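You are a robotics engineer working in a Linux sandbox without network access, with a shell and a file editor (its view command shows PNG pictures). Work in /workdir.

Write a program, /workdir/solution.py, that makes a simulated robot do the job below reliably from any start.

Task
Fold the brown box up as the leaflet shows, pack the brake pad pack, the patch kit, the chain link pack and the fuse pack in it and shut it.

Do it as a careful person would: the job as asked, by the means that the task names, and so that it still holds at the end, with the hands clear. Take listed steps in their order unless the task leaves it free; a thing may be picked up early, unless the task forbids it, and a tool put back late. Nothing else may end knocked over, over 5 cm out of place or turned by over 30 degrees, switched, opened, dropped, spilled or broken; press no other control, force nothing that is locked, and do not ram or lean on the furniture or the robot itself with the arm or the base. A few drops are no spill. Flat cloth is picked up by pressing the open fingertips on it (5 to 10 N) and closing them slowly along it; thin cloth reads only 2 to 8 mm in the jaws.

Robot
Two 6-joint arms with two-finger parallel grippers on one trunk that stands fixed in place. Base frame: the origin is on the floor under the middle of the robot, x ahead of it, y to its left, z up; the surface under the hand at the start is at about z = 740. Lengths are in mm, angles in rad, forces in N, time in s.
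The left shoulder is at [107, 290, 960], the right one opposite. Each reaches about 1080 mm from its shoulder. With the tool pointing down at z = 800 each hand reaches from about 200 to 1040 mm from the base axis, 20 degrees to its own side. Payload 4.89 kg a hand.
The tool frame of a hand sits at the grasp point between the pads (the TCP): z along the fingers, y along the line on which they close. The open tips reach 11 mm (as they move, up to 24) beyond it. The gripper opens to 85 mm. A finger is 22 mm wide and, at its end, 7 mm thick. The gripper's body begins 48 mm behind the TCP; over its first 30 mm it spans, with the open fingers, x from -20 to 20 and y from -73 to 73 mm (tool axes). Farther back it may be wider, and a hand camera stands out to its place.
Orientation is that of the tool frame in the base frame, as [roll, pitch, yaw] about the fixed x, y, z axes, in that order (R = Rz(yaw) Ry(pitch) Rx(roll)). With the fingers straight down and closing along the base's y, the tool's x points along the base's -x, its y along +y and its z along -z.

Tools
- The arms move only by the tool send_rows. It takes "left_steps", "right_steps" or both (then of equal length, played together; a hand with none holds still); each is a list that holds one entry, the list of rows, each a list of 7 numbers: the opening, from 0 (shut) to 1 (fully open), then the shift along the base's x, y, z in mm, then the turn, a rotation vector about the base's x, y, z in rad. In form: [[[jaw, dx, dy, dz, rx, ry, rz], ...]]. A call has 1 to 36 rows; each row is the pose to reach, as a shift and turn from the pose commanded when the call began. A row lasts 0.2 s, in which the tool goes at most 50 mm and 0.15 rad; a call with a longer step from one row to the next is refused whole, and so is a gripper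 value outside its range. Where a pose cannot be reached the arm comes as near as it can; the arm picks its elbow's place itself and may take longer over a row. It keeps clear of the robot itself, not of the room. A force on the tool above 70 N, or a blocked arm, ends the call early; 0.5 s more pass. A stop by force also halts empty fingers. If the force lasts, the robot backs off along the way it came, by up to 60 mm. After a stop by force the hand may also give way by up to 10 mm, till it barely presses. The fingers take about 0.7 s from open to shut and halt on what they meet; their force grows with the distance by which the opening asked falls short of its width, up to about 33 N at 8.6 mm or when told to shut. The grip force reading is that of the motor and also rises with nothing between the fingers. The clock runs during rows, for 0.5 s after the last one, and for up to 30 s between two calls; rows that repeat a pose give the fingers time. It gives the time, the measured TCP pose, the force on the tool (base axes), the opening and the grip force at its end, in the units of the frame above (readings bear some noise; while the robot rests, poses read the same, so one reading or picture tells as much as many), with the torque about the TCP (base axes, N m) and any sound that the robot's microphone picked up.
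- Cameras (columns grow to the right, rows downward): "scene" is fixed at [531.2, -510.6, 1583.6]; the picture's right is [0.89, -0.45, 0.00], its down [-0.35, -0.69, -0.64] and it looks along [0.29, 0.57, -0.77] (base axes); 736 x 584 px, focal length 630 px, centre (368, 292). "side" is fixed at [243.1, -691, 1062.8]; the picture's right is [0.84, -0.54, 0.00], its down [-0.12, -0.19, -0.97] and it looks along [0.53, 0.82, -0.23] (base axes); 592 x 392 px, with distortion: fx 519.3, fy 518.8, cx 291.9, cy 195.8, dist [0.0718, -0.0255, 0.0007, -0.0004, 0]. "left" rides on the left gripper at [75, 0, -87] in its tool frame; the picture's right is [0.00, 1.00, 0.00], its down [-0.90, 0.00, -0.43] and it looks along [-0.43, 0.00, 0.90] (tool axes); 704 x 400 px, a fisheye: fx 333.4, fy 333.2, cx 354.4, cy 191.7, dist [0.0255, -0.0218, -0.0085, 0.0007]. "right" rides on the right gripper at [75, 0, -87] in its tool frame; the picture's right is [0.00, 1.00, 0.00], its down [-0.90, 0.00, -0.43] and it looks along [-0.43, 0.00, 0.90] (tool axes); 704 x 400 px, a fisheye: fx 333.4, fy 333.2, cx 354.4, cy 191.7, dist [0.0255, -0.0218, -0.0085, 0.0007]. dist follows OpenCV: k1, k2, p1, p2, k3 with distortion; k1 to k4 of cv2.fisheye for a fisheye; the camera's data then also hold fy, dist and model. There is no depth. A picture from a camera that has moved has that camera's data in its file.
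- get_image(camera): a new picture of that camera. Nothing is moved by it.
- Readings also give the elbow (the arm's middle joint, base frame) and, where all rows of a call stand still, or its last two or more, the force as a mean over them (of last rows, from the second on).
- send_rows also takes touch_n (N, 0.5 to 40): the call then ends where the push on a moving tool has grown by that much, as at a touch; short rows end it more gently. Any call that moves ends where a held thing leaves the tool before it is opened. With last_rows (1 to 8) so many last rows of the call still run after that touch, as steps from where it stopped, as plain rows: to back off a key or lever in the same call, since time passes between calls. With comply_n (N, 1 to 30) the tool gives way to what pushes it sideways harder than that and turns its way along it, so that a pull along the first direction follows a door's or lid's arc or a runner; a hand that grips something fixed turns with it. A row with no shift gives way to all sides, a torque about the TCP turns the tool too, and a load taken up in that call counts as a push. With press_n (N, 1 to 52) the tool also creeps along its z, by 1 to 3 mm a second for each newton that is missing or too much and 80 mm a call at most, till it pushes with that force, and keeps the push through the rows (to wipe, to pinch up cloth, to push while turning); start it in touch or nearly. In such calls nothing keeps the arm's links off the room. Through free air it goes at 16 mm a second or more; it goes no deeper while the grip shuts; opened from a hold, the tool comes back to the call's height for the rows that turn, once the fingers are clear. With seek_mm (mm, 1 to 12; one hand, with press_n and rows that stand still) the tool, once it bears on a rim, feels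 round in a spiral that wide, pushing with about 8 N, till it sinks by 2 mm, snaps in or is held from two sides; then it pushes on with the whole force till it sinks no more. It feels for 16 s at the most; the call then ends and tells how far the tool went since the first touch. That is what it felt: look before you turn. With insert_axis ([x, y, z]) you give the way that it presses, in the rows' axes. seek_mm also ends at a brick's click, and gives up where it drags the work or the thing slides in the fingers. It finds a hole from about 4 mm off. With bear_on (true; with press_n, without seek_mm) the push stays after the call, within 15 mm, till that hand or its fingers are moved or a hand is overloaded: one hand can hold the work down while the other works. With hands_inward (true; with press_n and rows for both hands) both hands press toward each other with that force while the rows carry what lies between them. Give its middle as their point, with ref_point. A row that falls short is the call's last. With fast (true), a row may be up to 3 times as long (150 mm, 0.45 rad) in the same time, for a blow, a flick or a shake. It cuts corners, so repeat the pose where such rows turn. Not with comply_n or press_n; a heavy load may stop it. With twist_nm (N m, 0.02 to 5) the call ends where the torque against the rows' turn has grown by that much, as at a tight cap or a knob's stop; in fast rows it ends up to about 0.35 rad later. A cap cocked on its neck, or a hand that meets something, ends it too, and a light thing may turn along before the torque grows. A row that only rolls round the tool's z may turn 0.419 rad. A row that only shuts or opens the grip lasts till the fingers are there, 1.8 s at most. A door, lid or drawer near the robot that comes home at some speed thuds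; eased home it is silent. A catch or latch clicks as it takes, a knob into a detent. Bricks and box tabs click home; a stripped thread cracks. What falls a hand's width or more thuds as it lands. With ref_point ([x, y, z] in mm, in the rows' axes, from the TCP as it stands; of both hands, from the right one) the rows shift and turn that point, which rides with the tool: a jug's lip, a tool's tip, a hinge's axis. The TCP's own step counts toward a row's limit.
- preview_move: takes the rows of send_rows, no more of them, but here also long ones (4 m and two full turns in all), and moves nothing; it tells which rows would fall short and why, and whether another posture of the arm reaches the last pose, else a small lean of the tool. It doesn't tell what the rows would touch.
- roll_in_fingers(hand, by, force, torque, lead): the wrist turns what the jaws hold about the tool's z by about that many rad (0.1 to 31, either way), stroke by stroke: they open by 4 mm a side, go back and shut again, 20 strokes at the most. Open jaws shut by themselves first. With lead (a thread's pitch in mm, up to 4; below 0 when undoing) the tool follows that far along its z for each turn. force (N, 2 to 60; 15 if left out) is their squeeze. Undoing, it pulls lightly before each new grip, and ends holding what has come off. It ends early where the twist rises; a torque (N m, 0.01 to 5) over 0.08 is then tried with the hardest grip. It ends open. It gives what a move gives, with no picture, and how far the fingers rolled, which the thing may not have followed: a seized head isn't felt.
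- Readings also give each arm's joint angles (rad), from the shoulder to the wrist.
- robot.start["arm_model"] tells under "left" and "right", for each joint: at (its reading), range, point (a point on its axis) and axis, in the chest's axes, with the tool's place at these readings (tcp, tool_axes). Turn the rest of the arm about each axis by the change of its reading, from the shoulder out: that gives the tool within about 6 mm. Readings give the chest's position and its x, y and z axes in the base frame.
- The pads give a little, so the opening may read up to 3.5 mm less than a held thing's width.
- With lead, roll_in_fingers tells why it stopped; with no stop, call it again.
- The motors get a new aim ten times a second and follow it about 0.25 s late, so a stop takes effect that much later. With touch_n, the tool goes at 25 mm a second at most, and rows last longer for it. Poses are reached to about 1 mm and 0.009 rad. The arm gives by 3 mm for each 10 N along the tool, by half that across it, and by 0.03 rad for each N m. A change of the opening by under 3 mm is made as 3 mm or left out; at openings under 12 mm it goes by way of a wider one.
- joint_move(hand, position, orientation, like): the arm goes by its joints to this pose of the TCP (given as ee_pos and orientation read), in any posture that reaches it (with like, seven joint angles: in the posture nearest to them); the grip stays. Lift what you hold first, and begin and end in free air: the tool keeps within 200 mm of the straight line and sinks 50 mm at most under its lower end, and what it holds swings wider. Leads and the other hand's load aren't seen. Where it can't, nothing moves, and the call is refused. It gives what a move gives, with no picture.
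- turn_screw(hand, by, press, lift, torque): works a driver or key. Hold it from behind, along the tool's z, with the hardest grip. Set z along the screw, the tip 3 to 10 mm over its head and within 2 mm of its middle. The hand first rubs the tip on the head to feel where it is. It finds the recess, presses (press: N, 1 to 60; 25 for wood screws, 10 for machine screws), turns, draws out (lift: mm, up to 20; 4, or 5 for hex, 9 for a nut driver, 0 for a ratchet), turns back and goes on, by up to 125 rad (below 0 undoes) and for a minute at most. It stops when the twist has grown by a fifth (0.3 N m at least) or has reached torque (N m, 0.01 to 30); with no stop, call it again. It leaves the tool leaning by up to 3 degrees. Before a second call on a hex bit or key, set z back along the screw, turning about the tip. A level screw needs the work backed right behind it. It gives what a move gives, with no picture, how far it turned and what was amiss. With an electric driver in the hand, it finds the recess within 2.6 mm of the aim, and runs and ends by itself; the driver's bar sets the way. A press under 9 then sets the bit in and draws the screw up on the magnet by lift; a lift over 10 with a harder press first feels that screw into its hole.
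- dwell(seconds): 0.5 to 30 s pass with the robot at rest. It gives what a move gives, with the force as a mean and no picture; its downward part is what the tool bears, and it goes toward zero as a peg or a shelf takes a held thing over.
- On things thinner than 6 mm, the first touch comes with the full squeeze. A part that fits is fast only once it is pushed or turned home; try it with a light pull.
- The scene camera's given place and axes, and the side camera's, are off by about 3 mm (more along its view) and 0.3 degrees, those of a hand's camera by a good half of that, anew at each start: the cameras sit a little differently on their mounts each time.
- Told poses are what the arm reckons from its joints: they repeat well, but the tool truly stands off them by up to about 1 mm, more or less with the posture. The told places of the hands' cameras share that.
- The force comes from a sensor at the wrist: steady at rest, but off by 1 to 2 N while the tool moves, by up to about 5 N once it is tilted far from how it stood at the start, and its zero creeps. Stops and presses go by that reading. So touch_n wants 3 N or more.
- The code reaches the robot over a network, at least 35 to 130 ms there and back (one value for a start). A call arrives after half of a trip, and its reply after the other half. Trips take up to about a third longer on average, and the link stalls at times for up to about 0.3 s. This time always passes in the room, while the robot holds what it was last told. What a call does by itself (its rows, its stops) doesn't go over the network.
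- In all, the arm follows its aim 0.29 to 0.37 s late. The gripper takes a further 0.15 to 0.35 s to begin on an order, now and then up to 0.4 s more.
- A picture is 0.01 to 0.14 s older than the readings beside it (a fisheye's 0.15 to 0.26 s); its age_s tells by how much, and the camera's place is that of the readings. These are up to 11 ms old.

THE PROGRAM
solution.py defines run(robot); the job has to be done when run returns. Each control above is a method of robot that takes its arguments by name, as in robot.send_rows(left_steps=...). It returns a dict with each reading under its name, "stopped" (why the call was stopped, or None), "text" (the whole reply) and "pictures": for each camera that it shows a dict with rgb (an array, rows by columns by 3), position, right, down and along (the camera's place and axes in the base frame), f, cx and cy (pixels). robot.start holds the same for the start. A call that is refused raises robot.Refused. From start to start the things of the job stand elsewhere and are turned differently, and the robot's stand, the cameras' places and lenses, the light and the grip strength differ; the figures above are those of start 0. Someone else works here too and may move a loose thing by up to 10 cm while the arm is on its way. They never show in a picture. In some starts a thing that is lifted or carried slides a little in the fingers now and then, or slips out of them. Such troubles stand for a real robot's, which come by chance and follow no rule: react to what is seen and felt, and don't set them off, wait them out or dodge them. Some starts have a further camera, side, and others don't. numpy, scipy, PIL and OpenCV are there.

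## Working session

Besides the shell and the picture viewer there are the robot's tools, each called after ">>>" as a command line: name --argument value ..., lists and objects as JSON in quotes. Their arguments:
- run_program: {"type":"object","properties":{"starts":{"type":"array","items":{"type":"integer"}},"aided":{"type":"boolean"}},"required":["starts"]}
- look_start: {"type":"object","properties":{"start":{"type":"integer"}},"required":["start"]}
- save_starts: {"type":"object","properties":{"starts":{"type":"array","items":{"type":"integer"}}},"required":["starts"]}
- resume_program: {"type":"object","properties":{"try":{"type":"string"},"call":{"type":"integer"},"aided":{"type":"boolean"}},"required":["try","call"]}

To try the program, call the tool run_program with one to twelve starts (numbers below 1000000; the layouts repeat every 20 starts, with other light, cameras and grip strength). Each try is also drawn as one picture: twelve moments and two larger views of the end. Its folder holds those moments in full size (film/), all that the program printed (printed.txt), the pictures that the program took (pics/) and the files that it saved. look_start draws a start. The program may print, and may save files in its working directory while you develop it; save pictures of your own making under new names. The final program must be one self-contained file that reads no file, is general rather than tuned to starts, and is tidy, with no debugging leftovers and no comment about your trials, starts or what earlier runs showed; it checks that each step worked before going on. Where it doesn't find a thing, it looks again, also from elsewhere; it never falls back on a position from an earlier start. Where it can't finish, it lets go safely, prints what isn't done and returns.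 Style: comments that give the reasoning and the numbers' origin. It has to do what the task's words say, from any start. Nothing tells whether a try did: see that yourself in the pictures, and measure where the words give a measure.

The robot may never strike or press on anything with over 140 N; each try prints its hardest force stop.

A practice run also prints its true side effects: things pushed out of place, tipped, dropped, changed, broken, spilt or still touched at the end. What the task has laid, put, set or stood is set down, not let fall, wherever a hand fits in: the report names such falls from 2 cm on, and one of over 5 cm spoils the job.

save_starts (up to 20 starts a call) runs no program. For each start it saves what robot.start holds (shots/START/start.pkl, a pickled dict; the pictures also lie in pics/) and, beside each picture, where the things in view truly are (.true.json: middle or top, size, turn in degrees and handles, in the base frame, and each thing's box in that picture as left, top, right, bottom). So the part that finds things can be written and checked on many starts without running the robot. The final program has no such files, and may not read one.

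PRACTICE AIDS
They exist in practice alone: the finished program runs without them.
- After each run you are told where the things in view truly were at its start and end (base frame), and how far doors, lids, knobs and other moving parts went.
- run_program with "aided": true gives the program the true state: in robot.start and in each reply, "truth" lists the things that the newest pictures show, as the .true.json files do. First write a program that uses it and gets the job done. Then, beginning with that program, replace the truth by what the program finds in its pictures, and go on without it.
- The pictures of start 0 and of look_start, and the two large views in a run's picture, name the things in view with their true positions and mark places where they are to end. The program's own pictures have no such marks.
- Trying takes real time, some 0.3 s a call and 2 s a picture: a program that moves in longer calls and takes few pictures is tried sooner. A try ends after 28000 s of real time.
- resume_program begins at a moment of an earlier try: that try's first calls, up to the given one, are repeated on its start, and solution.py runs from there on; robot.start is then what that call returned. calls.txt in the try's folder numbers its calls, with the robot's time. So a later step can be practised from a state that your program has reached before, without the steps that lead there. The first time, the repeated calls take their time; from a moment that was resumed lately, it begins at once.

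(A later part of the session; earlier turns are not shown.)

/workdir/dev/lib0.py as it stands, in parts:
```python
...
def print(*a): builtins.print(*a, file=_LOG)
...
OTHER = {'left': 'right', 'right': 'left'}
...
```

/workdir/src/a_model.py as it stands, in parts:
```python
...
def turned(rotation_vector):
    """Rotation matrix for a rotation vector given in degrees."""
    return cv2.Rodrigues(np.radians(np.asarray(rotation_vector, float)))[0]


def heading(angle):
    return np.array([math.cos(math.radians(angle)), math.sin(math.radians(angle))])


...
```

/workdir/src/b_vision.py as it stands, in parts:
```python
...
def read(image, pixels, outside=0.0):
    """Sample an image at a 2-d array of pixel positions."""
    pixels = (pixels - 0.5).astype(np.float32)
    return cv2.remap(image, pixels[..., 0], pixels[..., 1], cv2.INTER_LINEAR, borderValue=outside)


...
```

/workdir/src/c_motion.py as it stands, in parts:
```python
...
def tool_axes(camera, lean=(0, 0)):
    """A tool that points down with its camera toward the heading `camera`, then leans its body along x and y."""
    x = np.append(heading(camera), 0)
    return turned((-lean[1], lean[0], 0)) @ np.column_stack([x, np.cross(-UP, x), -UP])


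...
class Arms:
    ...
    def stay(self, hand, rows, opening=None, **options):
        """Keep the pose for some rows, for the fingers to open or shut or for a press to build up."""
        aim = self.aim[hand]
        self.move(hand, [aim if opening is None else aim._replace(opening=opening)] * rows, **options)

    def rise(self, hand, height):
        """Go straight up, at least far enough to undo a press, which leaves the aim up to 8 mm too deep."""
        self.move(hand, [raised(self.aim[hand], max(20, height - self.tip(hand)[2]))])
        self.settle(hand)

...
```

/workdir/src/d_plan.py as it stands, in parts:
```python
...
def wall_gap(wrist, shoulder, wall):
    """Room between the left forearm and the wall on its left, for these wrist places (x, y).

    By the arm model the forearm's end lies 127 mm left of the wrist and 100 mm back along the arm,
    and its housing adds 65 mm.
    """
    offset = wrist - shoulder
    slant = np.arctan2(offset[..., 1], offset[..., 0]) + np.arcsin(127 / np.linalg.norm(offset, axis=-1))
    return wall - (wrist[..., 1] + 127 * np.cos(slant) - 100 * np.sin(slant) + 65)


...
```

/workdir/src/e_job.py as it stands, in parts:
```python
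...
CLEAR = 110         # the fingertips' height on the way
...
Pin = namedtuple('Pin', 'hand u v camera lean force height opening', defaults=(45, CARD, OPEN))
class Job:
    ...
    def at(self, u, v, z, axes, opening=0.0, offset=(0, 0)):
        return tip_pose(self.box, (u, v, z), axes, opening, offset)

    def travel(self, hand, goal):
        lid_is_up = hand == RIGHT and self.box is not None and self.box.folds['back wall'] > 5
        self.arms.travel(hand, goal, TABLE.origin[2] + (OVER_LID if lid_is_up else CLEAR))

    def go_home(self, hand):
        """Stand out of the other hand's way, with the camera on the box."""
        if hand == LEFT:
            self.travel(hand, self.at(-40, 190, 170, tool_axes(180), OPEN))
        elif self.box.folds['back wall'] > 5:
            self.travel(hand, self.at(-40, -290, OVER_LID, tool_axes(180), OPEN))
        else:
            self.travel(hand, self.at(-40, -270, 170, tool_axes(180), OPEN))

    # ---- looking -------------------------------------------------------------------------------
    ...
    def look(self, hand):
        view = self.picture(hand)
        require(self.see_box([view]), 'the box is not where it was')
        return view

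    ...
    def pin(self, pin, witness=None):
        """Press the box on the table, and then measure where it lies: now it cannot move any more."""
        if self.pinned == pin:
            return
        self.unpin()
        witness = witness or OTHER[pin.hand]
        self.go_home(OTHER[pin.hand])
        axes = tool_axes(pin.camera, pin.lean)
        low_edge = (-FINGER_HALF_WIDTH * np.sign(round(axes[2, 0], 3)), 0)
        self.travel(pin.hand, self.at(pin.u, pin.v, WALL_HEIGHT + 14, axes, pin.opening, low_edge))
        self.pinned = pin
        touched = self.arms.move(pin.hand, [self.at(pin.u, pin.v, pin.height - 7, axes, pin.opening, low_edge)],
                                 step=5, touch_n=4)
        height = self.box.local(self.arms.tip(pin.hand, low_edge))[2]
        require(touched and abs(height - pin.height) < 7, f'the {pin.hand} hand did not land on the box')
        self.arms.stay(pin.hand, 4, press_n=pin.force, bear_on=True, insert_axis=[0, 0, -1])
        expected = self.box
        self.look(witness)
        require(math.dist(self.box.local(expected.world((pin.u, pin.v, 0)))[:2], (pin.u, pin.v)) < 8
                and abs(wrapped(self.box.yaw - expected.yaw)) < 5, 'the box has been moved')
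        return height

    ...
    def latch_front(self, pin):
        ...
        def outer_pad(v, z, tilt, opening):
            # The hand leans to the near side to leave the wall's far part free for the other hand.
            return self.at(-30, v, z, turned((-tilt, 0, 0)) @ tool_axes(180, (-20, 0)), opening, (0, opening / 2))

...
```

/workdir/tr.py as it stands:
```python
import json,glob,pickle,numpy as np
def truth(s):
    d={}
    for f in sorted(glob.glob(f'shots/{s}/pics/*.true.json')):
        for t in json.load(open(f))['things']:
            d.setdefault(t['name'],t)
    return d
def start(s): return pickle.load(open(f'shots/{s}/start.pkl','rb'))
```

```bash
            self.arms.move(LEFT, [outer_pad(v, z, tilt, opening)] * 3, step=6, turn=0.05)
        # The left hand's pinch holds the box now.
        self.pinned = None
        self.arms.rise(RIGHT, self.box.origin[2] + WALL_HEIGHT + 14)
        axes = tool_axes(270, (0, -12))
        self.travel(RIGHT, self.at(62, 81, 66, axes))
        self.arms.move(RIGHT, [self.at(62, 81, 38, axes)], step=2, touch_n=38)
        clicked = 'click' in self.arms.reply['text']
        self.arms.rise(RIGHT, self.box.origin[2] + CLEAR)
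        self.arms.stay(LEFT, 5, opening=34)
        self.arms.rise(LEFT, self.box.origin[2] + CLEAR)
        self.go_home(RIGHT)
        require(clicked, 'the tabs did not click home')
        self.box = self.box.folded({'front wall': 90, 'wall top': 83, 'inner wall': 97})
        self.check_fold(LEFT, 'front wall', 82)

    def raise_lid(self, pin):
        """Haul the lid up by its flap, which creases the back wall."""
        self.pin(pin)

        def flap(angle):
            """The fingers on the flap, 15.5 mm from its crease, which swings 212.7 mm from the floor's."""
            lean = 0.4 * angle
            return self.at(0, -HALF_V - 212.7 * heading(angle)[0] + 15.5 * heading(lean)[1],
                           1.5 + 212.7 * heading(angle)[1] + 15.5 * heading(lean)[0], tool_axes(180, (0, lean)))

        self.travel(RIGHT, self.at(0, -306, 17, tool_axes(180), 55))
        self.arms.move(RIGHT, [flap(0)] * 6)
        require(self.arms.measured(RIGHT).opening > 0.8, 'the fingers missed the flap')
        self.box = self.box.folded({'back wall': 50})
        self.arms.move(RIGHT, list(map(flap, range(4, 97, 4))), step=15)
        self.arms.wait(CREEP)
        self.arms.move(RIGHT, [*map(flap, range(92, 59, -4)), *[flap(60)._replace(opening=60)] * 4], step=15)
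        hand = self.arms.aim[RIGHT]
        self.arms.move(RIGHT, [hand._replace(position=hand.position - 70 * hand.axes[:, 2])])
        self.go_home(RIGHT)
        self.unpin()
        self.check_fold(LEFT, 'back wall', 25)

    # ---- packing -------------------------------------------------------------------------------

    def obstacles(self, name):
        return [pack for other, pack in self.packs.items() if other != name]

    def look_down_on(self, point, height):
        """A picture from over a point, or from as near to that as the wall and the arm's reach allow."""
        shoulder, place = self.arms.shoulder[LEFT], np.array(point[:2], float)
        place[0] = max(place[0], 380)
        while wall_gap(place, shoulder, self.wall) < 25:
            place[1] -= 5
        while np.linalg.norm(place - shoulder) > REACH - 20:
            place[0] -= 5
        self.travel(LEFT, tip_pose(Frame((*place, self.box.origin[2]), 0), UP * height, tool_axes(180), OPEN))
        return self.picture(LEFT)

    def locate_pack(self, name):
        """Look where the pack was; failing that in the box, and then over the table from high up."""
        stations = [(self.packs[name].origin, 140)] if name in self.packs else []
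        stations += [(self.box.world((40, 0, 0)), 160)] + [((x, 330), 290) for x in (420, 600, 780)]
        for number, (point, height) in enumerate(stations):
            if self.see_pack(name, [self.look_down_on(point, height)], 1.5 if number < 2 else 2.5):
                if number:
                    self.see_pack(name, [self.look_down_on(self.packs[name].origin, 140)])
                return self.packs[name]
        raise Trouble(f'the {name} is nowhere to be seen')

    def pick(self, name):
        """Take a pack between the left fingers; returns the grip."""
        for _ in range(TRIES):
            pack = self.packs[name]
            grip = choose_grip(pack, self.obstacles(name) + box_walls(self.box), self.arms.shoulder[LEFT], self.wall)
            opening = min(OPEN, grip.width + 2 * GRIP_PLAY)
            self.travel(LEFT, tip_pose(pack, UP * (WALL_HEIGHT + 14), grip.axes, OPEN))
            # A last look from close by, for accuracy and because the pack may have been moved meanwhile.
            if not self.see_pack(name, [self.picture(LEFT)], 2.5):
                self.locate_pack(name)
            moved, pack = pack, self.packs[name]
            turn = wrapped(pack.yaw - moved.yaw, 180)
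            if math.dist(pack.origin, moved.origin) < 12 and abs(turn) < 12 and (pack.size == moved.size).all():
                break
        else:
            raise Trouble(f'the {name} is not where it was')
        pack = Pack(pack.origin, moved.yaw + turn, pack.size)
        # The TCP's height is that for the shut fingers, which reach farther than the open ones.
        down = tip_pose(pack, UP * (GRIP_HEIGHT - 11 * -abs(grip.axes[2, 0]) / 2), grip.axes, grip.width)._replace(opening=opening)
        self.arms.move(LEFT, [raised(down, pack.size[2] + 8)] * 4)
        require(not self.arms.move(LEFT, [down], step=5, touch_n=5), f'a finger landed on something at the {name}')
        self.arms.stay(LEFT, 6, opening=0)
        self.check_grip(name, grip)
        return grip, pack.local(self.arms.measured(LEFT).position)[2]

    def check_grip(self, name, grip):
        require(abs(self.arms.measured(LEFT).opening - grip.width + 1.5) < 4.5, f'the {name} is not in the fingers')

    def put(self, name, grip, height, inside):
        """Set the held pack down in the box, or before it. `height` is the TCP's over the pack's underside."""
        size = self.packs[name].size

        def over(spot, gap):
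            """Of the two ways round, the one with the camera toward the robot, or leaning over the box."""
            poses = [Pose(spot.origin + UP * gap + turned(UP * yaw) @ offset, turned(UP * yaw) @ grip.axes, 0)
                     for yaw in (spot.yaw, spot.yaw + 180)]
            return max(poses, key=lambda pose: pose.axes[:, 0] @ self.box.axes @ (-1, 1, 0))

        offset = -grip.axes[:, 2] * tip_length(grip.width) * (1, 1, 0) + UP * height
        spot = choose_spot(name, size, self.box, self.obstacles(name), inside)
        # The pack is carried just over the walls, so that it would not fall far.
        self.arms.travel(LEFT, over(spot, WALL_HEIGHT + 12), self.box.origin[2] + WALL_HEIGHT + 22)
        self.check_grip(name, grip)
        before = self.box
        if self.see_box([self.picture(LEFT)]):
            self.follow_box(before)
            spot = choose_spot(name, size, self.box, self.obstacles(name), inside)
            self.arms.move(LEFT, [over(spot, WALL_HEIGHT + 12)])
        self.packs[name] = spot
        self.arms.move(LEFT, [over(spot, -4)], step=5, touch_n=4)
        self.check_grip(name, grip)
        require(self.arms.measured(LEFT).position[2] - spot.origin[2] - height < 14, f'the {name} met something')
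        self.arms.stay(LEFT, 5, opening=grip.width + 5)
        self.arms.rise(LEFT, self.box.origin[2] + CLEAR)

    def follow_box(self, before):
        """The packs in the box have gone along with it."""
        for name, pack in self.packs.items():
            if lies_within(pack, before, -10):
                self.packs[name] = Pack(self.box.world(before.local(pack.origin)),
                                        pack.yaw + self.box.yaw - before.yaw, pack.size)

    def stow(self, name):
        """Bring a pack into the box. From an awkward place it is first set down before the box."""
        for _ in range(TRIES):
            pack = self.locate_pack(name)
            if lies_within(pack, self.box) and pack.size[2] < 44:
                return
            grip, height = self.pick(name)
            self.put(name, grip, height, inside=grip.direct)
        raise Trouble(f'the {name} does not lie in the box')

    # ---- shutting ------------------------------------------------------------------------------

    def shut(self):
        """Push the lid over with the right hand, while the left steadies the box and then guides the flap in."""
        self.go_home(LEFT)
        self.look(LEFT)
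        self.pin(Pin(LEFT, 0, 84, 90, (0, 50), force=15, height=WALL_HEIGHT, opening=0), witness=LEFT)

        def front_finger(v, z, lean, corner=0):
            return self.at(0, v, z, tool_axes(180, (0, -lean)), OPEN, (0, OPEN / 2 + corner))

        def on_lid(back_wall, lid, distance, lean, corner=7):
            """The front finger on the lid's outer face, `distance` from its crease."""
            wall, along = heading(back_wall), heading(back_wall + lid)
            return front_finger(-HALF_V - 49 * wall[0] - distance * along[0] - along[1],
                                1.5 + 49 * wall[1] + distance * along[1] - along[0], lean, corner)

        # The hand leans more than the lid does, so that only a fingertip touches it.
        self.travel(RIGHT, front_finger(-330, 115, 60, 7))
        self.arms.move(RIGHT, [on_lid(35, 0, 130, 60), on_lid(50, 0, 115, 58), on_lid(65, 0, 100, 48), on_lid(78, 0, 88, 38),
                               on_lid(90, 0, 80, 30), *[on_lid(90, lid, 79, 28) for lid in (10, 20, 30, 40, 50, 55)],
                               on_lid(90, 66, 79, 28, 0)], step=9, turn=0.08)

        def left_edge(v, z, lean, edge):
            return self.at(0, v, z, tool_axes(90, (0, lean)), 0, (edge * FINGER_HALF_WIDTH, 0))

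        # The flap is about to come down where the left hand is. The right hand's rear finger now
        # stands behind the back wall and keeps the box from sliding.
        self.pinned = None
        self.arms.move(LEFT, [raised(self.arms.aim[LEFT], 14)], step=10)
        self.arms.settle(LEFT)
        self.arms.move(LEFT, [left_edge(130, 64, 50, 1)], step=10)
        self.arms.move(RIGHT, [on_lid(90, 70, 78, 28, 0)], step=5)
        # The left fingers press the flap back behind the front wall, and it slides down along them.
        self.arms.move(LEFT, [left_edge(120, 58, 10, -1)])
        self.arms.settle(LEFT)
        self.arms.move(LEFT, [left_edge(73.5, 58, 10, -1)], step=5)
        self.arms.move(RIGHT, [front_finger(-13, 72, 28), front_finger(-13, 61, 28)], step=3)
        self.arms.move(LEFT, [left_edge(100, 62, 10, -1), left_edge(120, 100, 10, -1)], step=8)
        self.arms.move(RIGHT, [front_finger(-13, 50, 28)], step=3)
        self.arms.wait(CREEP)
        clear = raised(self.arms.aim[RIGHT], 20)
        self.arms.move(RIGHT, [clear, clear._replace(position=clear.position - 80 * clear.axes[:, 2])], step=8)
        self.box = self.box.folded({'back wall': 90, 'lid': 90, 'flap': 90})
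        self.go_home(RIGHT)
        self.check_fold(LEFT, 'lid', 84)

    # ---- the whole -----------------------------------------------------------------------------

    def let_go(self):
        """Set down what is held, and take both hands up and away from the box."""
        self.pinned = None
        for hand in OTHER:
            pose = self.arms.measured(hand)
            if self.arms.aim[hand].opening == 0 and pose.opening > 15:
                self.arms.move(hand, [raised(self.arms.aim[hand], -100)], step=5, touch_n=4)
            if pose.opening > 0.8 and self.arms.aim[hand].opening < pose.opening:
                self.arms.stay(hand, 5, opening=min(OPEN, pose.opening + 8))
            self.arms.rise(hand, TABLE.origin[2] + CLEAR)

    def do(self, what, step, *arguments):
        """Do a step; if it goes wrong, let go, see how things lie now and do it again."""
        for attempt in range(TRIES):
            try:
                if attempt:
                    self.let_go()
                if attempt and self.place:
                    self.regain_box()
                if self.place and step != self.slide_to_place and not self.is_in_place():
                    self.slide_to_place()
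                return step(*arguments)
            except (Trouble, self.robot.Refused) as trouble:
                print(f'{what}: {trouble}')
        raise Trouble(what)

    def steps(self):
        """The job in the leaflet's order. A side or wing is bent to the crease's end stop to stay upright."""
        left_pin, right_pin = Pin(LEFT, 0, 45, 90, (0, 20)), Pin(RIGHT, 0, -45, 270, (0, -20))
        return [
            ('find the blank', self.survey),
            ('slide the blank into reach', self.slide_to_place),
            ('calibrate the cameras', self.calibrate),
            ('fold the near side', self.fold_panel, 'near side', RIGHT, 180, (-HALF_U, -10), Pin(LEFT, 45, 0, 90, (0, 25)), 158, 88),
            ('fold the far side', self.fold_panel, 'far side', LEFT, 180, (HALF_U, 10), Pin(RIGHT, -50, -30, 180, (-15, 0)), 158, 88),
            ('fold the near back ear', self.fold_ear, 'near back ear', RIGHT, left_pin),
            ('fold the far back ear', self.fold_ear, 'far back ear', RIGHT, left_pin),
            ('fold the near front ear', self.fold_ear, 'near front ear', LEFT, right_pin),
            ('fold the far front ear', self.fold_ear, 'far front ear', LEFT, right_pin),
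            ('raise the front wall', self.raise_front, right_pin),
            ('latch the inner wall', self.latch_front, right_pin),
            ('fold the near wing', self.fold_panel, 'near wing', RIGHT, 180, (-92, -230), Pin(LEFT, 40, -220, 270, (0, 25)), 160, 90),
            ('fold the far wing', self.fold_panel, 'far wing', RIGHT, 180, (92, -240), Pin(LEFT, -55, -200, 180, (-15, 0)), 160, 90),
            # The flap keeps its spring: that presses it on the front wall and holds the lid shut.
            ('fold the flap', self.fold_panel, 'flap', RIGHT, 270, (0, -298.7), Pin(LEFT, 0, -170, 270, (0, 20)), 110, 60),
            ('raise the lid', self.raise_lid, Pin(LEFT, 0, 25, 90, (0, 25), force=25)),
            *[(f'pack the {name}', self.stow, name) for name in PACKS],
            ('shut the lid', self.shut),
        ]


def run(robot):
    job = Job(robot)
    steps = job.steps()
    for number, step in enumerate(steps):
        try:
            job.do(*step)
        except Trouble:
            print('Not done:', ', '.join(later[0] for later in steps[number:]))
            try:
                job.let_go()
            except (Trouble, robot.Refused) as trouble:
                print(f'Could not take the hands away: {trouble}')
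            return
    print('The box is folded, packed and shut.')
EOF
cat > dev/fake.py <<'EOF'
"""kinematic dry run: python3 dev/fake.py [layouts]"""
import sys,glob; sys.path[:0]=['.','dev']
from tr import truth,start
exec(''.join(open(f).read() for f in sorted(glob.glob('src/*.py'))))
EDGE=[525,375,425,525,375,325,430,330,525,375,325,525,425,525,430,480,375,480,425,325]
WALL=[600,600,650,600,700,650,700,650,650,600,700,650,650,600,600,600,700,600,600,600]
def rod(v): return cv2.Rodrigues(np.asarray(v,float))[0]
class Arm:
    def __init__(s,m):
        i=[0,1,3,4,5,6]; s.q0=np.array(m['at'])[i]; s.q=s.q0.copy(); s.P=np.array(m['point'])[i]+[0,0,960]; s.A=np.array(m['axis'])[i]
        s.A/=np.linalg.norm(s.A,axis=1,keepdims=True); s.rng=np.array(m['range'])[i]; s.t=np.array(m['tcp'])+[0,0,960]; s.R=np.array(m['tool_axes']).T
        u,_,vt=np.linalg.svd(s.R); s.R=u@vt; s.w=85.; s.fk()
    def fk(s):
        R=np.eye(3); t=np.zeros(3); s.p=[]; s.a=[]
        for k in range(6):
            s.p.append(R@s.P[k]+t); s.a.append(R@s.A[k]); Q=rod(s.A[k]*(s.q[k]-s.q0[k])); t=t+R@(s.P[k]-Q@s.P[k]); R=R@Q
        s.p=np.array(s.p); s.a=np.array(s.a); s.tcp=R@s.t+t; s.ax=R@s.R
    def ik(s,p,R):
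        for _ in range(25):
            e=np.r_[p-s.tcp,200*cv2.Rodrigues(R@s.ax.T)[0][:,0]]
            if np.abs(e).max()<.3: break
            J=np.vstack([np.cross(s.a,s.tcp-s.p).T,200*s.a.T])
            s.q=np.clip(s.q+np.clip(np.linalg.solve(J.T@J+25*np.eye(6),J.T@e),-.3,.3),*s.rng.T); s.fk()
        return np.abs(e).max()
    def links(s):
        p,a=s.p,s.a; n=p[3]-p[4]; n/=np.linalg.norm(n); w3=s.tcp-242*s.ax[:,2]
        C=[(p[1],p[2]-131*n,58),(p[2],p[3],44),(p[3]+20*n,p[4],44),(p[4],w3,42),(w3,p[5],42)]
        return np.vstack([np.c_[np.linspace(u,v,2+int(np.linalg.norm(v-u)/20)),np.full(2+int(np.linalg.norm(v-u)/20),r)] for u,v,r in C])
    def grip(s):
        w=s.w/2; e=tip_length(s.w); S=[(0,0,-62,20),(0,0,-85,36),(0,0,-110,39),(0,0,-135,40)]
        S+=[(x,y,z,14) for x,z in((84,-94),(86,-106),(60,-110)) for y in(-9,9)]+[(-41,0,-92,17),(-41,0,-115,17)]
        for k in(-1,1):
            S+=[(x,k*(w+6.5),e-z,7) for x in(-5,5) for z in(7,18,30)]+[(x,k*y,z,11) for x in(-6,6) for y,z in((w+8,e-48),(w+22,e-54),((w+22+54+w*.2)/2,(e-54-66-w*.4)/2),(54+w*.2,-66-w*.4))]
        S=np.array(S,float); return np.c_[S[:,:3]@s.ax.T+s.tcp,S[:,3]]
def gap(A,B): return (np.linalg.norm(A[:,None,:3]-B[None,:,:3],axis=-1)-A[:,None,3]-B[None,:,3]).min()
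class Fake:
    class Refused(Exception): pass
    def __init__(s,n):
        s.n=n; s.start=start(n); s.arm={h:Arm(s.start['arm_model'][h]) for h in OTHER}; s.tag=''; s.log={}; s.t=0; s.calls=0
    def reply(s,stop=None):
        r={'stopped':stop,'text':'click'}
        for h,a in s.arm.items(): r.update({h+'_ee_pos':a.tcp,h+'_orientation':Rotation.from_matrix(a.ax).as_euler('xyz'),h+'_opening':a.w,h+'_force':[0,0,0]})
        return r
    def dwell(s,seconds): s.t+=seconds; return s.reply()
    def note(s,k,v):
        d=s.log.setdefault(s.tag,{}); 
        if v<d.get(k,(1e9,))[0]: d[k]=(v,[s.job.box.local(a.tcp).round().astype(int).tolist() for a in s.arm.values()] if s.job.box else '')
    def send_rows(s,touch_n=None,**kw):
        h='left' if 'left_steps' in kw else 'right'; a=s.arm[h]; p0,R0=a.tcp,a.ax; rows=kw[h+'_steps'][0]; s.t+=.5; s.calls+=1; stop=None
        if touch_n and s.touch is not None:
            k=np.linalg.norm(rows[-1][1:4]); rows=[[rows[-1][0]]+list(np.array(rows[-1][1:])*max(0,k-s.touch)/k*f) for f in(.33,.66,1)]; stop='as was asked'
        for r in rows:
            s.t+=.2; a.w=r[0]*85; s.note('ik',-a.ik(p0+r[1:4],rod(r[4:])@R0))
            L,Rr=s.arm['left'],s.arm['right']; l,rl,g,rg=L.links(),Rr.links(),L.grip(),Rr.grip()
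            s.note('links',gap(l,rl)); s.note('grip',min(gap(g,rg),gap(g,rl),gap(l,rg)))
            s.note('wall',WALL[s.n]-max((l[:,1]+l[:,3]).max(),(g[:,1]+g[:,3]).max()))
            s.note('low',min((x[:,2]-x[:,3]).min() for x in(l,rl))-740)
            s.note('elbow',np.degrees(a.q[2])); s.note('lim',np.degrees(min((a.q-a.rng[:,0])[[0,1,3,4,5]].min(),(a.rng[:,1]-a.q).min())))
        return s.reply(stop)
def require(c,m): pass
_move=Arms.move
def mv(self,hand,poses,step=40,turn=.13,**o):
    c=sys._getframe(1).f_code.co_name
    self.robot.touch={'pin':7,'lift_panel':{2:6,4:None,3:12}.get(step),'put':4,'latch_front':12}.get(c)
    return _move(self,hand,poses,step,turn,**o)
Arms.move=mv
class Dry(Job):
    def picture(s,hand): s.robot.pics+=1
    def see_box(s,views): return True
    def see_pack(s,*a): return True
    def measure_fold(s,v,n): return s.box.folds[n]
def dry(n):
    global spot_box,fit_box,find_table_edge
    F=Fake(n); F.pics=0; j=F.job=Dry(F); T=truth(n); b=T['brown box']; B0=Box((*b['centre'][:2],740),wrapped(b['yaw']+180))
    j.packs={k:Pack((*T[k]['centre'][:2],740),T[k]['yaw'],PACKS[k][0]) for k in PACKS}
    spot_box=lambda v,g,*a:g; fit_box=lambda v,g,*a,**k:Fit(j.box or B0,{},999,1,0)
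    find_table_edge=lambda v,ax,*a:((EDGE[n]+4,WALL[n]-24)[ax],1)
    for st in j.steps():
        F.tag=st[0]; st[1](*st[2:])
    print('%2d from %s %.0f to %s %.0f edge %d  t=%.0f calls %d pics %d'%(n,B0.origin[:2],B0.yaw,j.place.origin[:2],j.place.yaw,EDGE[n],F.t,F.calls,F.pics),flush=True)
    return F.log
if __name__=='__main__':
    from multiprocessing import Pool
    ns=[int(a) for a in sys.argv[1:]] or list(range(20))
    logs=dict(zip(ns,Pool(2).map(dry,ns)))
    LIM={'ik':-1,'links':15,'grip':12,'wall':15,'low':90,'elbow':20,'lim':6}
    for tag in logs[ns[0]]:
        for k,lim in LIM.items():
            vals=sorted((logs[n][tag][k][0],n) for n in ns if tag in logs[n])
            if vals[0][0]<lim: print('%-28s %-5s'%(tag,k),' '.join('%d:%.0f'%(n,v) for v,n in vals[:6] if v<lim),logs[vals[0][1]][tag][k][1])
EOF
time OMP_NUM_THREADS=1 python3 dev/fake.py
```

```text
 3 from [681. 115.] 10 to [661.  95.] 2 edge 525  t=655 calls 250 pics 55
 0 from [745.  79.] 7 to [675.  69.] -1 edge 525  t=652 calls 250 pics 55
 1 from [581.  67.] -15 to [521.  77.] -3 edge 375  t=632 calls 240 pics 52
 4 from [545.  73.] 9 to [305.  73.] 33 edge 375  t=644 calls 231 pics 49
 2 from [582.  84.] -12 to [532.  94.] 0 edge 425  t=613 calls 230 pics 49
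 5 from [540. 109.] -3 to [300.  69.] 33 edge 325  t=637 calls 231 pics 49
 6 from [582. 141.] 0 to [342. 101.] 40 edge 430  t=664 calls 241 pics 52
 9 from [571.   4.] -29 to [491.  84.] -1 edge 375  t=630 calls 240 pics 52
 7 from [446. 136.] -1 to [206.  56.] 11 edge 330  t=642 calls 230 pics 49
10 from [509. 112.] -7 to [269.  52.] 25 edge 325  t=679 calls 251 pics 55
 8 from [801. 115.] 6 to [691. 105.] 6 edge 525  t=640 calls 240 pics 52
11 from [707.  91.] -11 to [667.  91.] -3 edge 525  t=610 calls 230 pics 49
12 from [724. 109.] -12 to [604. 129.] 4 edge 425  t=610 calls 230 pics 49
15 from [672.  13.] 0 to [622.  13.] 0 edge 480  t=637 calls 240 pics 52
13 from [708.   9.] 13 to [668.  -1.] 5 edge 525  t=636 calls 240 pics 52
16 from [499. 146.] 3 to [259.  66.] 19 edge 375  t=659 calls 240 pics 52
14 from [586.  60.] 28 to [346. 110.] 40 edge 430  t=661 calls 241 pics 52
17 from [709.  34.] 19 to [639.  14.] 7 edge 480  t=639 calls 240 pics 52
18 from [593.  42.] 7 to [353. 112.] 43 edge 425  t=650 calls 240 pics 52
19 from [484.  29.] 36 to [244.  39.] 24 edge 325  t=640 calls 231 pics 49
find the blank               wall  16:11 15:14 
slide the blank into reach   wall  19:-31 [[-40, 190, 181], [232, -379, 181]]
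calibrate the cameras        wall  19:-31 [[-40, 190, 181], [-40, -270, 181]]
fold the near side           wall  19:-31 [[-40, 190, 181], [-40, -270, 181]]
fold the far side            grip  11:5 0:5 1:6 3:6 12:6 2:6 [[71, 10, 42], [-42, -30, 17]]
fold the far side            wall  19:-32 [[-40, 190, 181], [-42, -30, 17]]
fold the near back ear       wall  19:-32 [[-40, 190, 181], [-42, -30, 46]]
fold the near back ear       lim   7:4 16:6 [[0, 38, 17], [-40, -270, 181]]
fold the near front ear      wall  19:-35 7:-14 [[-55, 180, 174], [0, -38, 17]]
fold the near front ear      lim   7:3 16:5 [[-112, 125, 39], [0, -38, 17]]
fold the far front ear       wall  19:-31 [[-40, 190, 181], [0, -38, 17]]
raise the front wall         ik    7:-78 16:-68 14:-57 18:-52 10:-51 4:-51 [[74, 178, 82], [0, -38, 17]]
raise the front wall         wall  19:-32 [[-40, 190, 181], [0, -38, 17]]
raise the front wall         lim   4:0 5:0 6:0 7:0 10:0 14:0 [[16, 192, 67], [0, -38, 17]]
latch the inner wall         ik    10:-219 14:-216 4:-215 19:-214 16:-214 7:-213 [[-98, 293, -144], [0, -38, 17]]
latch the inner wall         links 7:-58 10:-23 14:-5 4:6 19:10 [[-137, 232, -150], [0, -38, 17]]
latch the inner wall         grip  7:-62 10:-36 16:-26 14:-18 4:-14 19:-13 [[-137, 233, -147], [0, -38, 17]]
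latch the inner wall         wall  19:-31 7:-2 [[-40, 190, 181], [-40, -270, 181]]
latch the inner wall         low   7:-98 10:-51 14:-46 4:-46 19:-45 16:-45 [[-138, 231, -169], [0, -38, 17]]
latch the inner wall         lim   4:0 5:0 6:0 7:0 10:0 14:0 [[-23, 134, 149], [0, -38, 17]]
fold the near wing           ik    7:-28 19:-25 [[40, -225, 18], [-119, -209, 41]]
fold the near wing           grip  7:-16 19:-4 13:3 6:3 14:3 5:3 [[40, -225, 18], [-35, -227, 46]]
fold the near wing           wall  19:-31 [[-40, 190, 181], [-40, -270, 181]]
fold the near wing           lim   7:0 19:0 16:1 10:2 [[40, -225, 18], [-132, -228, 54]]
fold the far wing            links 18:-7 6:-6 14:-5 5:-2 4:-2 19:4 [[-47, -200, 121], [-40, -270, 181]]
fold the far wing            grip  5:-21 4:-21 6:-21 14:-21 10:-21 19:-21 [[-47, -200, 100], [-40, -270, 181]]
fold the far wing            wall  19:-31 [[-40, 190, 181], [-40, -270, 181]]
fold the flap                links 18:-7 6:-6 14:-5 5:-2 4:-2 19:4 [[-47, -200, 121], [-40, -270, 181]]
fold the flap                grip  18:-21 6:-21 14:-21 5:-21 4:-21 10:-21 [[-47, -200, 121], [-40, -270, 181]]
fold the flap                wall  19:-31 [[-40, 190, 181], [-40, -270, 181]]
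fold the flap                lim   7:0 [[0, -177, 17], [0, -358, 25]]
raise the lid                ik    8:-22 [[0, 20, 18], [-41, -65, 126]]
raise the lid                links 8:-44 7:13 [[0, 20, 18], [-41, -65, 126]]
raise the lid                grip  8:-11 7:-7 13:-7 17:-7 15:-7 18:-7 [[0, 20, 18], [-41, -65, 126]]
raise the lid                wall  19:-31 [[-40, 190, 181], [-40, -270, 181]]
raise the lid                elbow 8:2 11:8 3:20 [[0, 20, 18], [-41, -65, 126]]
raise the lid                lim   7:4 16:6 [[0, 20, 39], [-40, -270, 181]]
pack the brake pad pack      wall  19:-31 [[-40, 190, 181], [-40, -290, 281]]
pack the brake pad pack      lim   10:2 [[0, 165, 29], [-40, -290, 281]]
pack the patch kit           lim   10:2 18:2 6:2 [[0, 165, 30], [-40, -290, 281]]
pack the chain link pack     lim   16:0 14:2 [[1, 165, 30], [-40, -290, 281]]
shut the lid                 ik    16:-286 5:-163 6:-150 18:-141 19:-131 4:-131 [[23, 111, 249], [-40, -290, 281]]
shut the lid                 links 16:-15 [[-27, 107, 252], [0, -56, 68]]
shut the lid                 grip  16:-43 6:-18 5:-10 [[-27, 107, 252], [0, -56, 68]]
shut the lid                 wall  5:-96 19:-49 6:-21 3:14 [[-28, 205, 349], [-40, -290, 281]]
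shut the lid                 lim   4:0 5:0 6:0 7:0 10:0 14:0 [[-17, 138, 162], [-40, -290, 281]]<string>:560: RuntimeWarning: invalid value encountered in arcsin
<string>:560: RuntimeWarning: invalid value encountered in arcsin

real	0m25.898s
user	0m45.792s
sys	0m0.294s
```

```bash
cd /workdir && sed -i 's|np.arcsin(127 / np.linalg.norm(offset, axis=-1))|np.arcsin(127 / np.maximum(np.linalg.norm(offset, axis=-1), 127))|' src/d_plan.py && OMP_NUM_THREADS=1 python3 dev/fake.py | cut -c1-150 | awk '/from/{sub(/t=.*/,""); printf "%s%s",$0,(++n%3?"| ":"\n");next}{print}'
```

```text
 0 from [745.  79.] 7 to [675.  69.] -1 edge 525  |  3 from [681. 115.] 10 to [661.  95.] 2 edge 525  |  1 from [581.  67.] -15 to [521.  77.] -3 edge 375  
 4 from [545.  73.] 9 to [505.  53.] 1 edge 375  |  5 from [540. 109.] -3 to [460. 119.] 1 edge 325  |  2 from [582.  84.] -12 to [532.  94.] 0 edge 425  
 9 from [571.   4.] -29 to [491.  84.] -1 edge 375  |  6 from [582. 141.] 0 to [562. 111.] 0 edge 430  |  7 from [446. 136.] -1 to [446. 136.] -1 edge 330  
10 from [509. 112.] -7 to [469. 132.] -3 edge 325  | 11 from [707.  91.] -11 to [667.  91.] -3 edge 525  |  8 from [801. 115.] 6 to [691. 105.] 6 edge 525  
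12 from [724. 109.] -12 to [604. 129.] 4 edge 425  | 15 from [672.  13.] 0 to [622.  13.] 0 edge 480  | 13 from [708.   9.] 13 to [668.  -1.] 5 edge 525  
16 from [499. 146.] 3 to [499. 146.] 3 edge 375  | 14 from [586.  60.] 28 to [556.   0.] 0 edge 430  | 17 from [709.  34.] 19 to [639.  14.] 7 edge 480  
18 from [593.  42.] 7 to [573.  42.] 7 edge 425  | 19 from [484.  29.] 36 to [454. -51.] 0 edge 325  | find the blank               wall  16:11 15:14 
fold the far side            grip  10:5 7:5 11:5 16:5 0:5 6:5 [[71, 10, 42], [-42, -30, 17]]
latch the inner wall         grip  16:11 10:11 12:11 7:11 5:11 6:11 [[-38, 82, 132], [46, 23, 141]]
latch the inner wall         lim   7:3 5:4 [[-38, 136, 70], [0, -38, 17]]
fold the near wing           grip  13:3 17:3 8:3 18:3 15:3 0:3 [[40, -225, 120], [-40, -270, 181]]
fold the near wing           lim   19:5 [[40, -225, 18], [-152, -230, 25]]
fold the far wing            links 0:8 6:8 10:8 7:8 11:8 2:8 [[-47, -200, 121], [-40, -270, 181]]
fold the far wing            grip  19:-21 3:-21 7:-21 5:-21 10:-21 2:-21 [[-47, -200, 100], [-40, -270, 181]]
fold the flap                links 6:8 10:8 7:8 2:8 19:8 12:8 [[-47, -200, 121], [-40, -270, 181]]
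fold the flap                grip  19:-21 8:-21 2:-21 6:-21 12:-21 9:-21 [[-47, -200, 121], [-40, -270, 181]]
raise the lid                ik    8:-22 [[0, 20, 18], [-41, -65, 126]]
raise the lid                links 8:-44 [[0, 20, 18], [-41, -65, 126]]
raise the lid                grip  8:-11 13:-7 17:-7 19:-7 15:-7 3:-7 [[0, 20, 18], [-41, -65, 126]]
raise the lid                elbow 8:2 11:8 3:20 [[0, 20, 18], [-41, -65, 126]]
shut the lid                 wall  3:14 [[0, 141, 88], [0, -57, 73]]
```

```bash
cd /workdir && python3 - <<'EOF'
s=open('src/e_job.py').read()
def rep(a,b,n=1):
    global s
    assert s.count(a)>=1,a
    s=s.replace(a,b)
rep("Pin(RIGHT, -50, -30, 180, (-15, 0))","Pin(RIGHT, -60, -30, 180, (-20, 0))")
rep("""        else:
            self.travel(hand, self.at(-40, -270, 170, tool_axes(180), OPEN))""","""        else:
            on_lid = self.pinned is not None and self.pinned.v < -HALF_V
            self.travel(hand, self.at(-40, -400 if on_lid else -230, 170, tool_axes(180), OPEN))""")
rep("""        witness = witness or OTHER[pin.hand]
        self.go_home(OTHER[pin.hand])
""","""        self.pinned = pin
        self.go_home(OTHER[pin.hand])
""")
rep("""        self.pinned = pin
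        touched =""","""        touched =""")
rep("self.look(witness)","self.look(witness or OTHER[pin.hand])")
rep("self.at(-30, v, z, turned((-tilt, 0, 0)) @ tool_axes(180, (-20, 0))","self.at(-48, v, z, turned((-tilt, 0, 0)) @ tool_axes(180, (-12, 0))")
rep("self.at(62, 81,","self.at(66, 81,")
rep("""        self.arms.rise(RIGHT, self.box.origin[2] + CLEAR)
        self.arms.stay(LEFT, 5, opening=34)
        self.arms.rise(LEFT, self.box.origin[2] + CLEAR)
        self.go_home(RIGHT)
""","""        self.arms.rise(RIGHT, self.box.origin[2] + WALL_HEIGHT + 25)
        self.go_home(RIGHT)
        self.arms.stay(LEFT, 5, opening=34)
        self.arms.rise(LEFT, self.box.origin[2] + CLEAR)
""")
rep("""            return self.at(0, -HALF_V - 212.7 * heading(angle)[0] + 15.5 * heading(lean)[1],
                           1.5 + 212.7 * heading(angle)[1] + 15.5 * heading(lean)[0], tool_axes(180, (0, lean)))""","""            return self.at(-45, -HALF_V - 212.7 * heading(angle)[0] + 15.5 * heading(lean)[1],
                           1.5 + 212.7 * heading(angle)[1] + 15.5 * heading(lean)[0], tool_axes(180, (0, lean)))""")
rep("self.at(0, -306, 17,","self.at(-45, -306, 17,")
open('src/e_job.py','w').write(s)
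t=open('dev/fake.py').read()
t=t.replace("    print('%2d from","    if len(sys.argv)>1: print('%2d from")
open('dev/fake.py','w').write(t)
EOF
OMP_NUM_THREADS=1 python3 dev/fake.py | cut -c1-150
```

```text
find the blank               wall  16:11 15:14 
fold the near wing           lim   19:5 [[40, -225, 18], [-152, -230, 25]]
fold the far wing            links 17:9 19:9 13:10 18:12 14:14 15:15 [[-48, -200, 17], [72, -240, 39]]
fold the far wing            grip  19:8 9:8 12:8 2:8 1:8 6:8 [[-47, -200, 17], [72, -240, 39]]
fold the flap                grip  18:5 8:5 3:5 12:5 0:5 11:5 [[0, -177, 17], [0, -299, 38]]
shut the lid                 wall  3:14 [[0, 141, 88], [0, -57, 73]]
```

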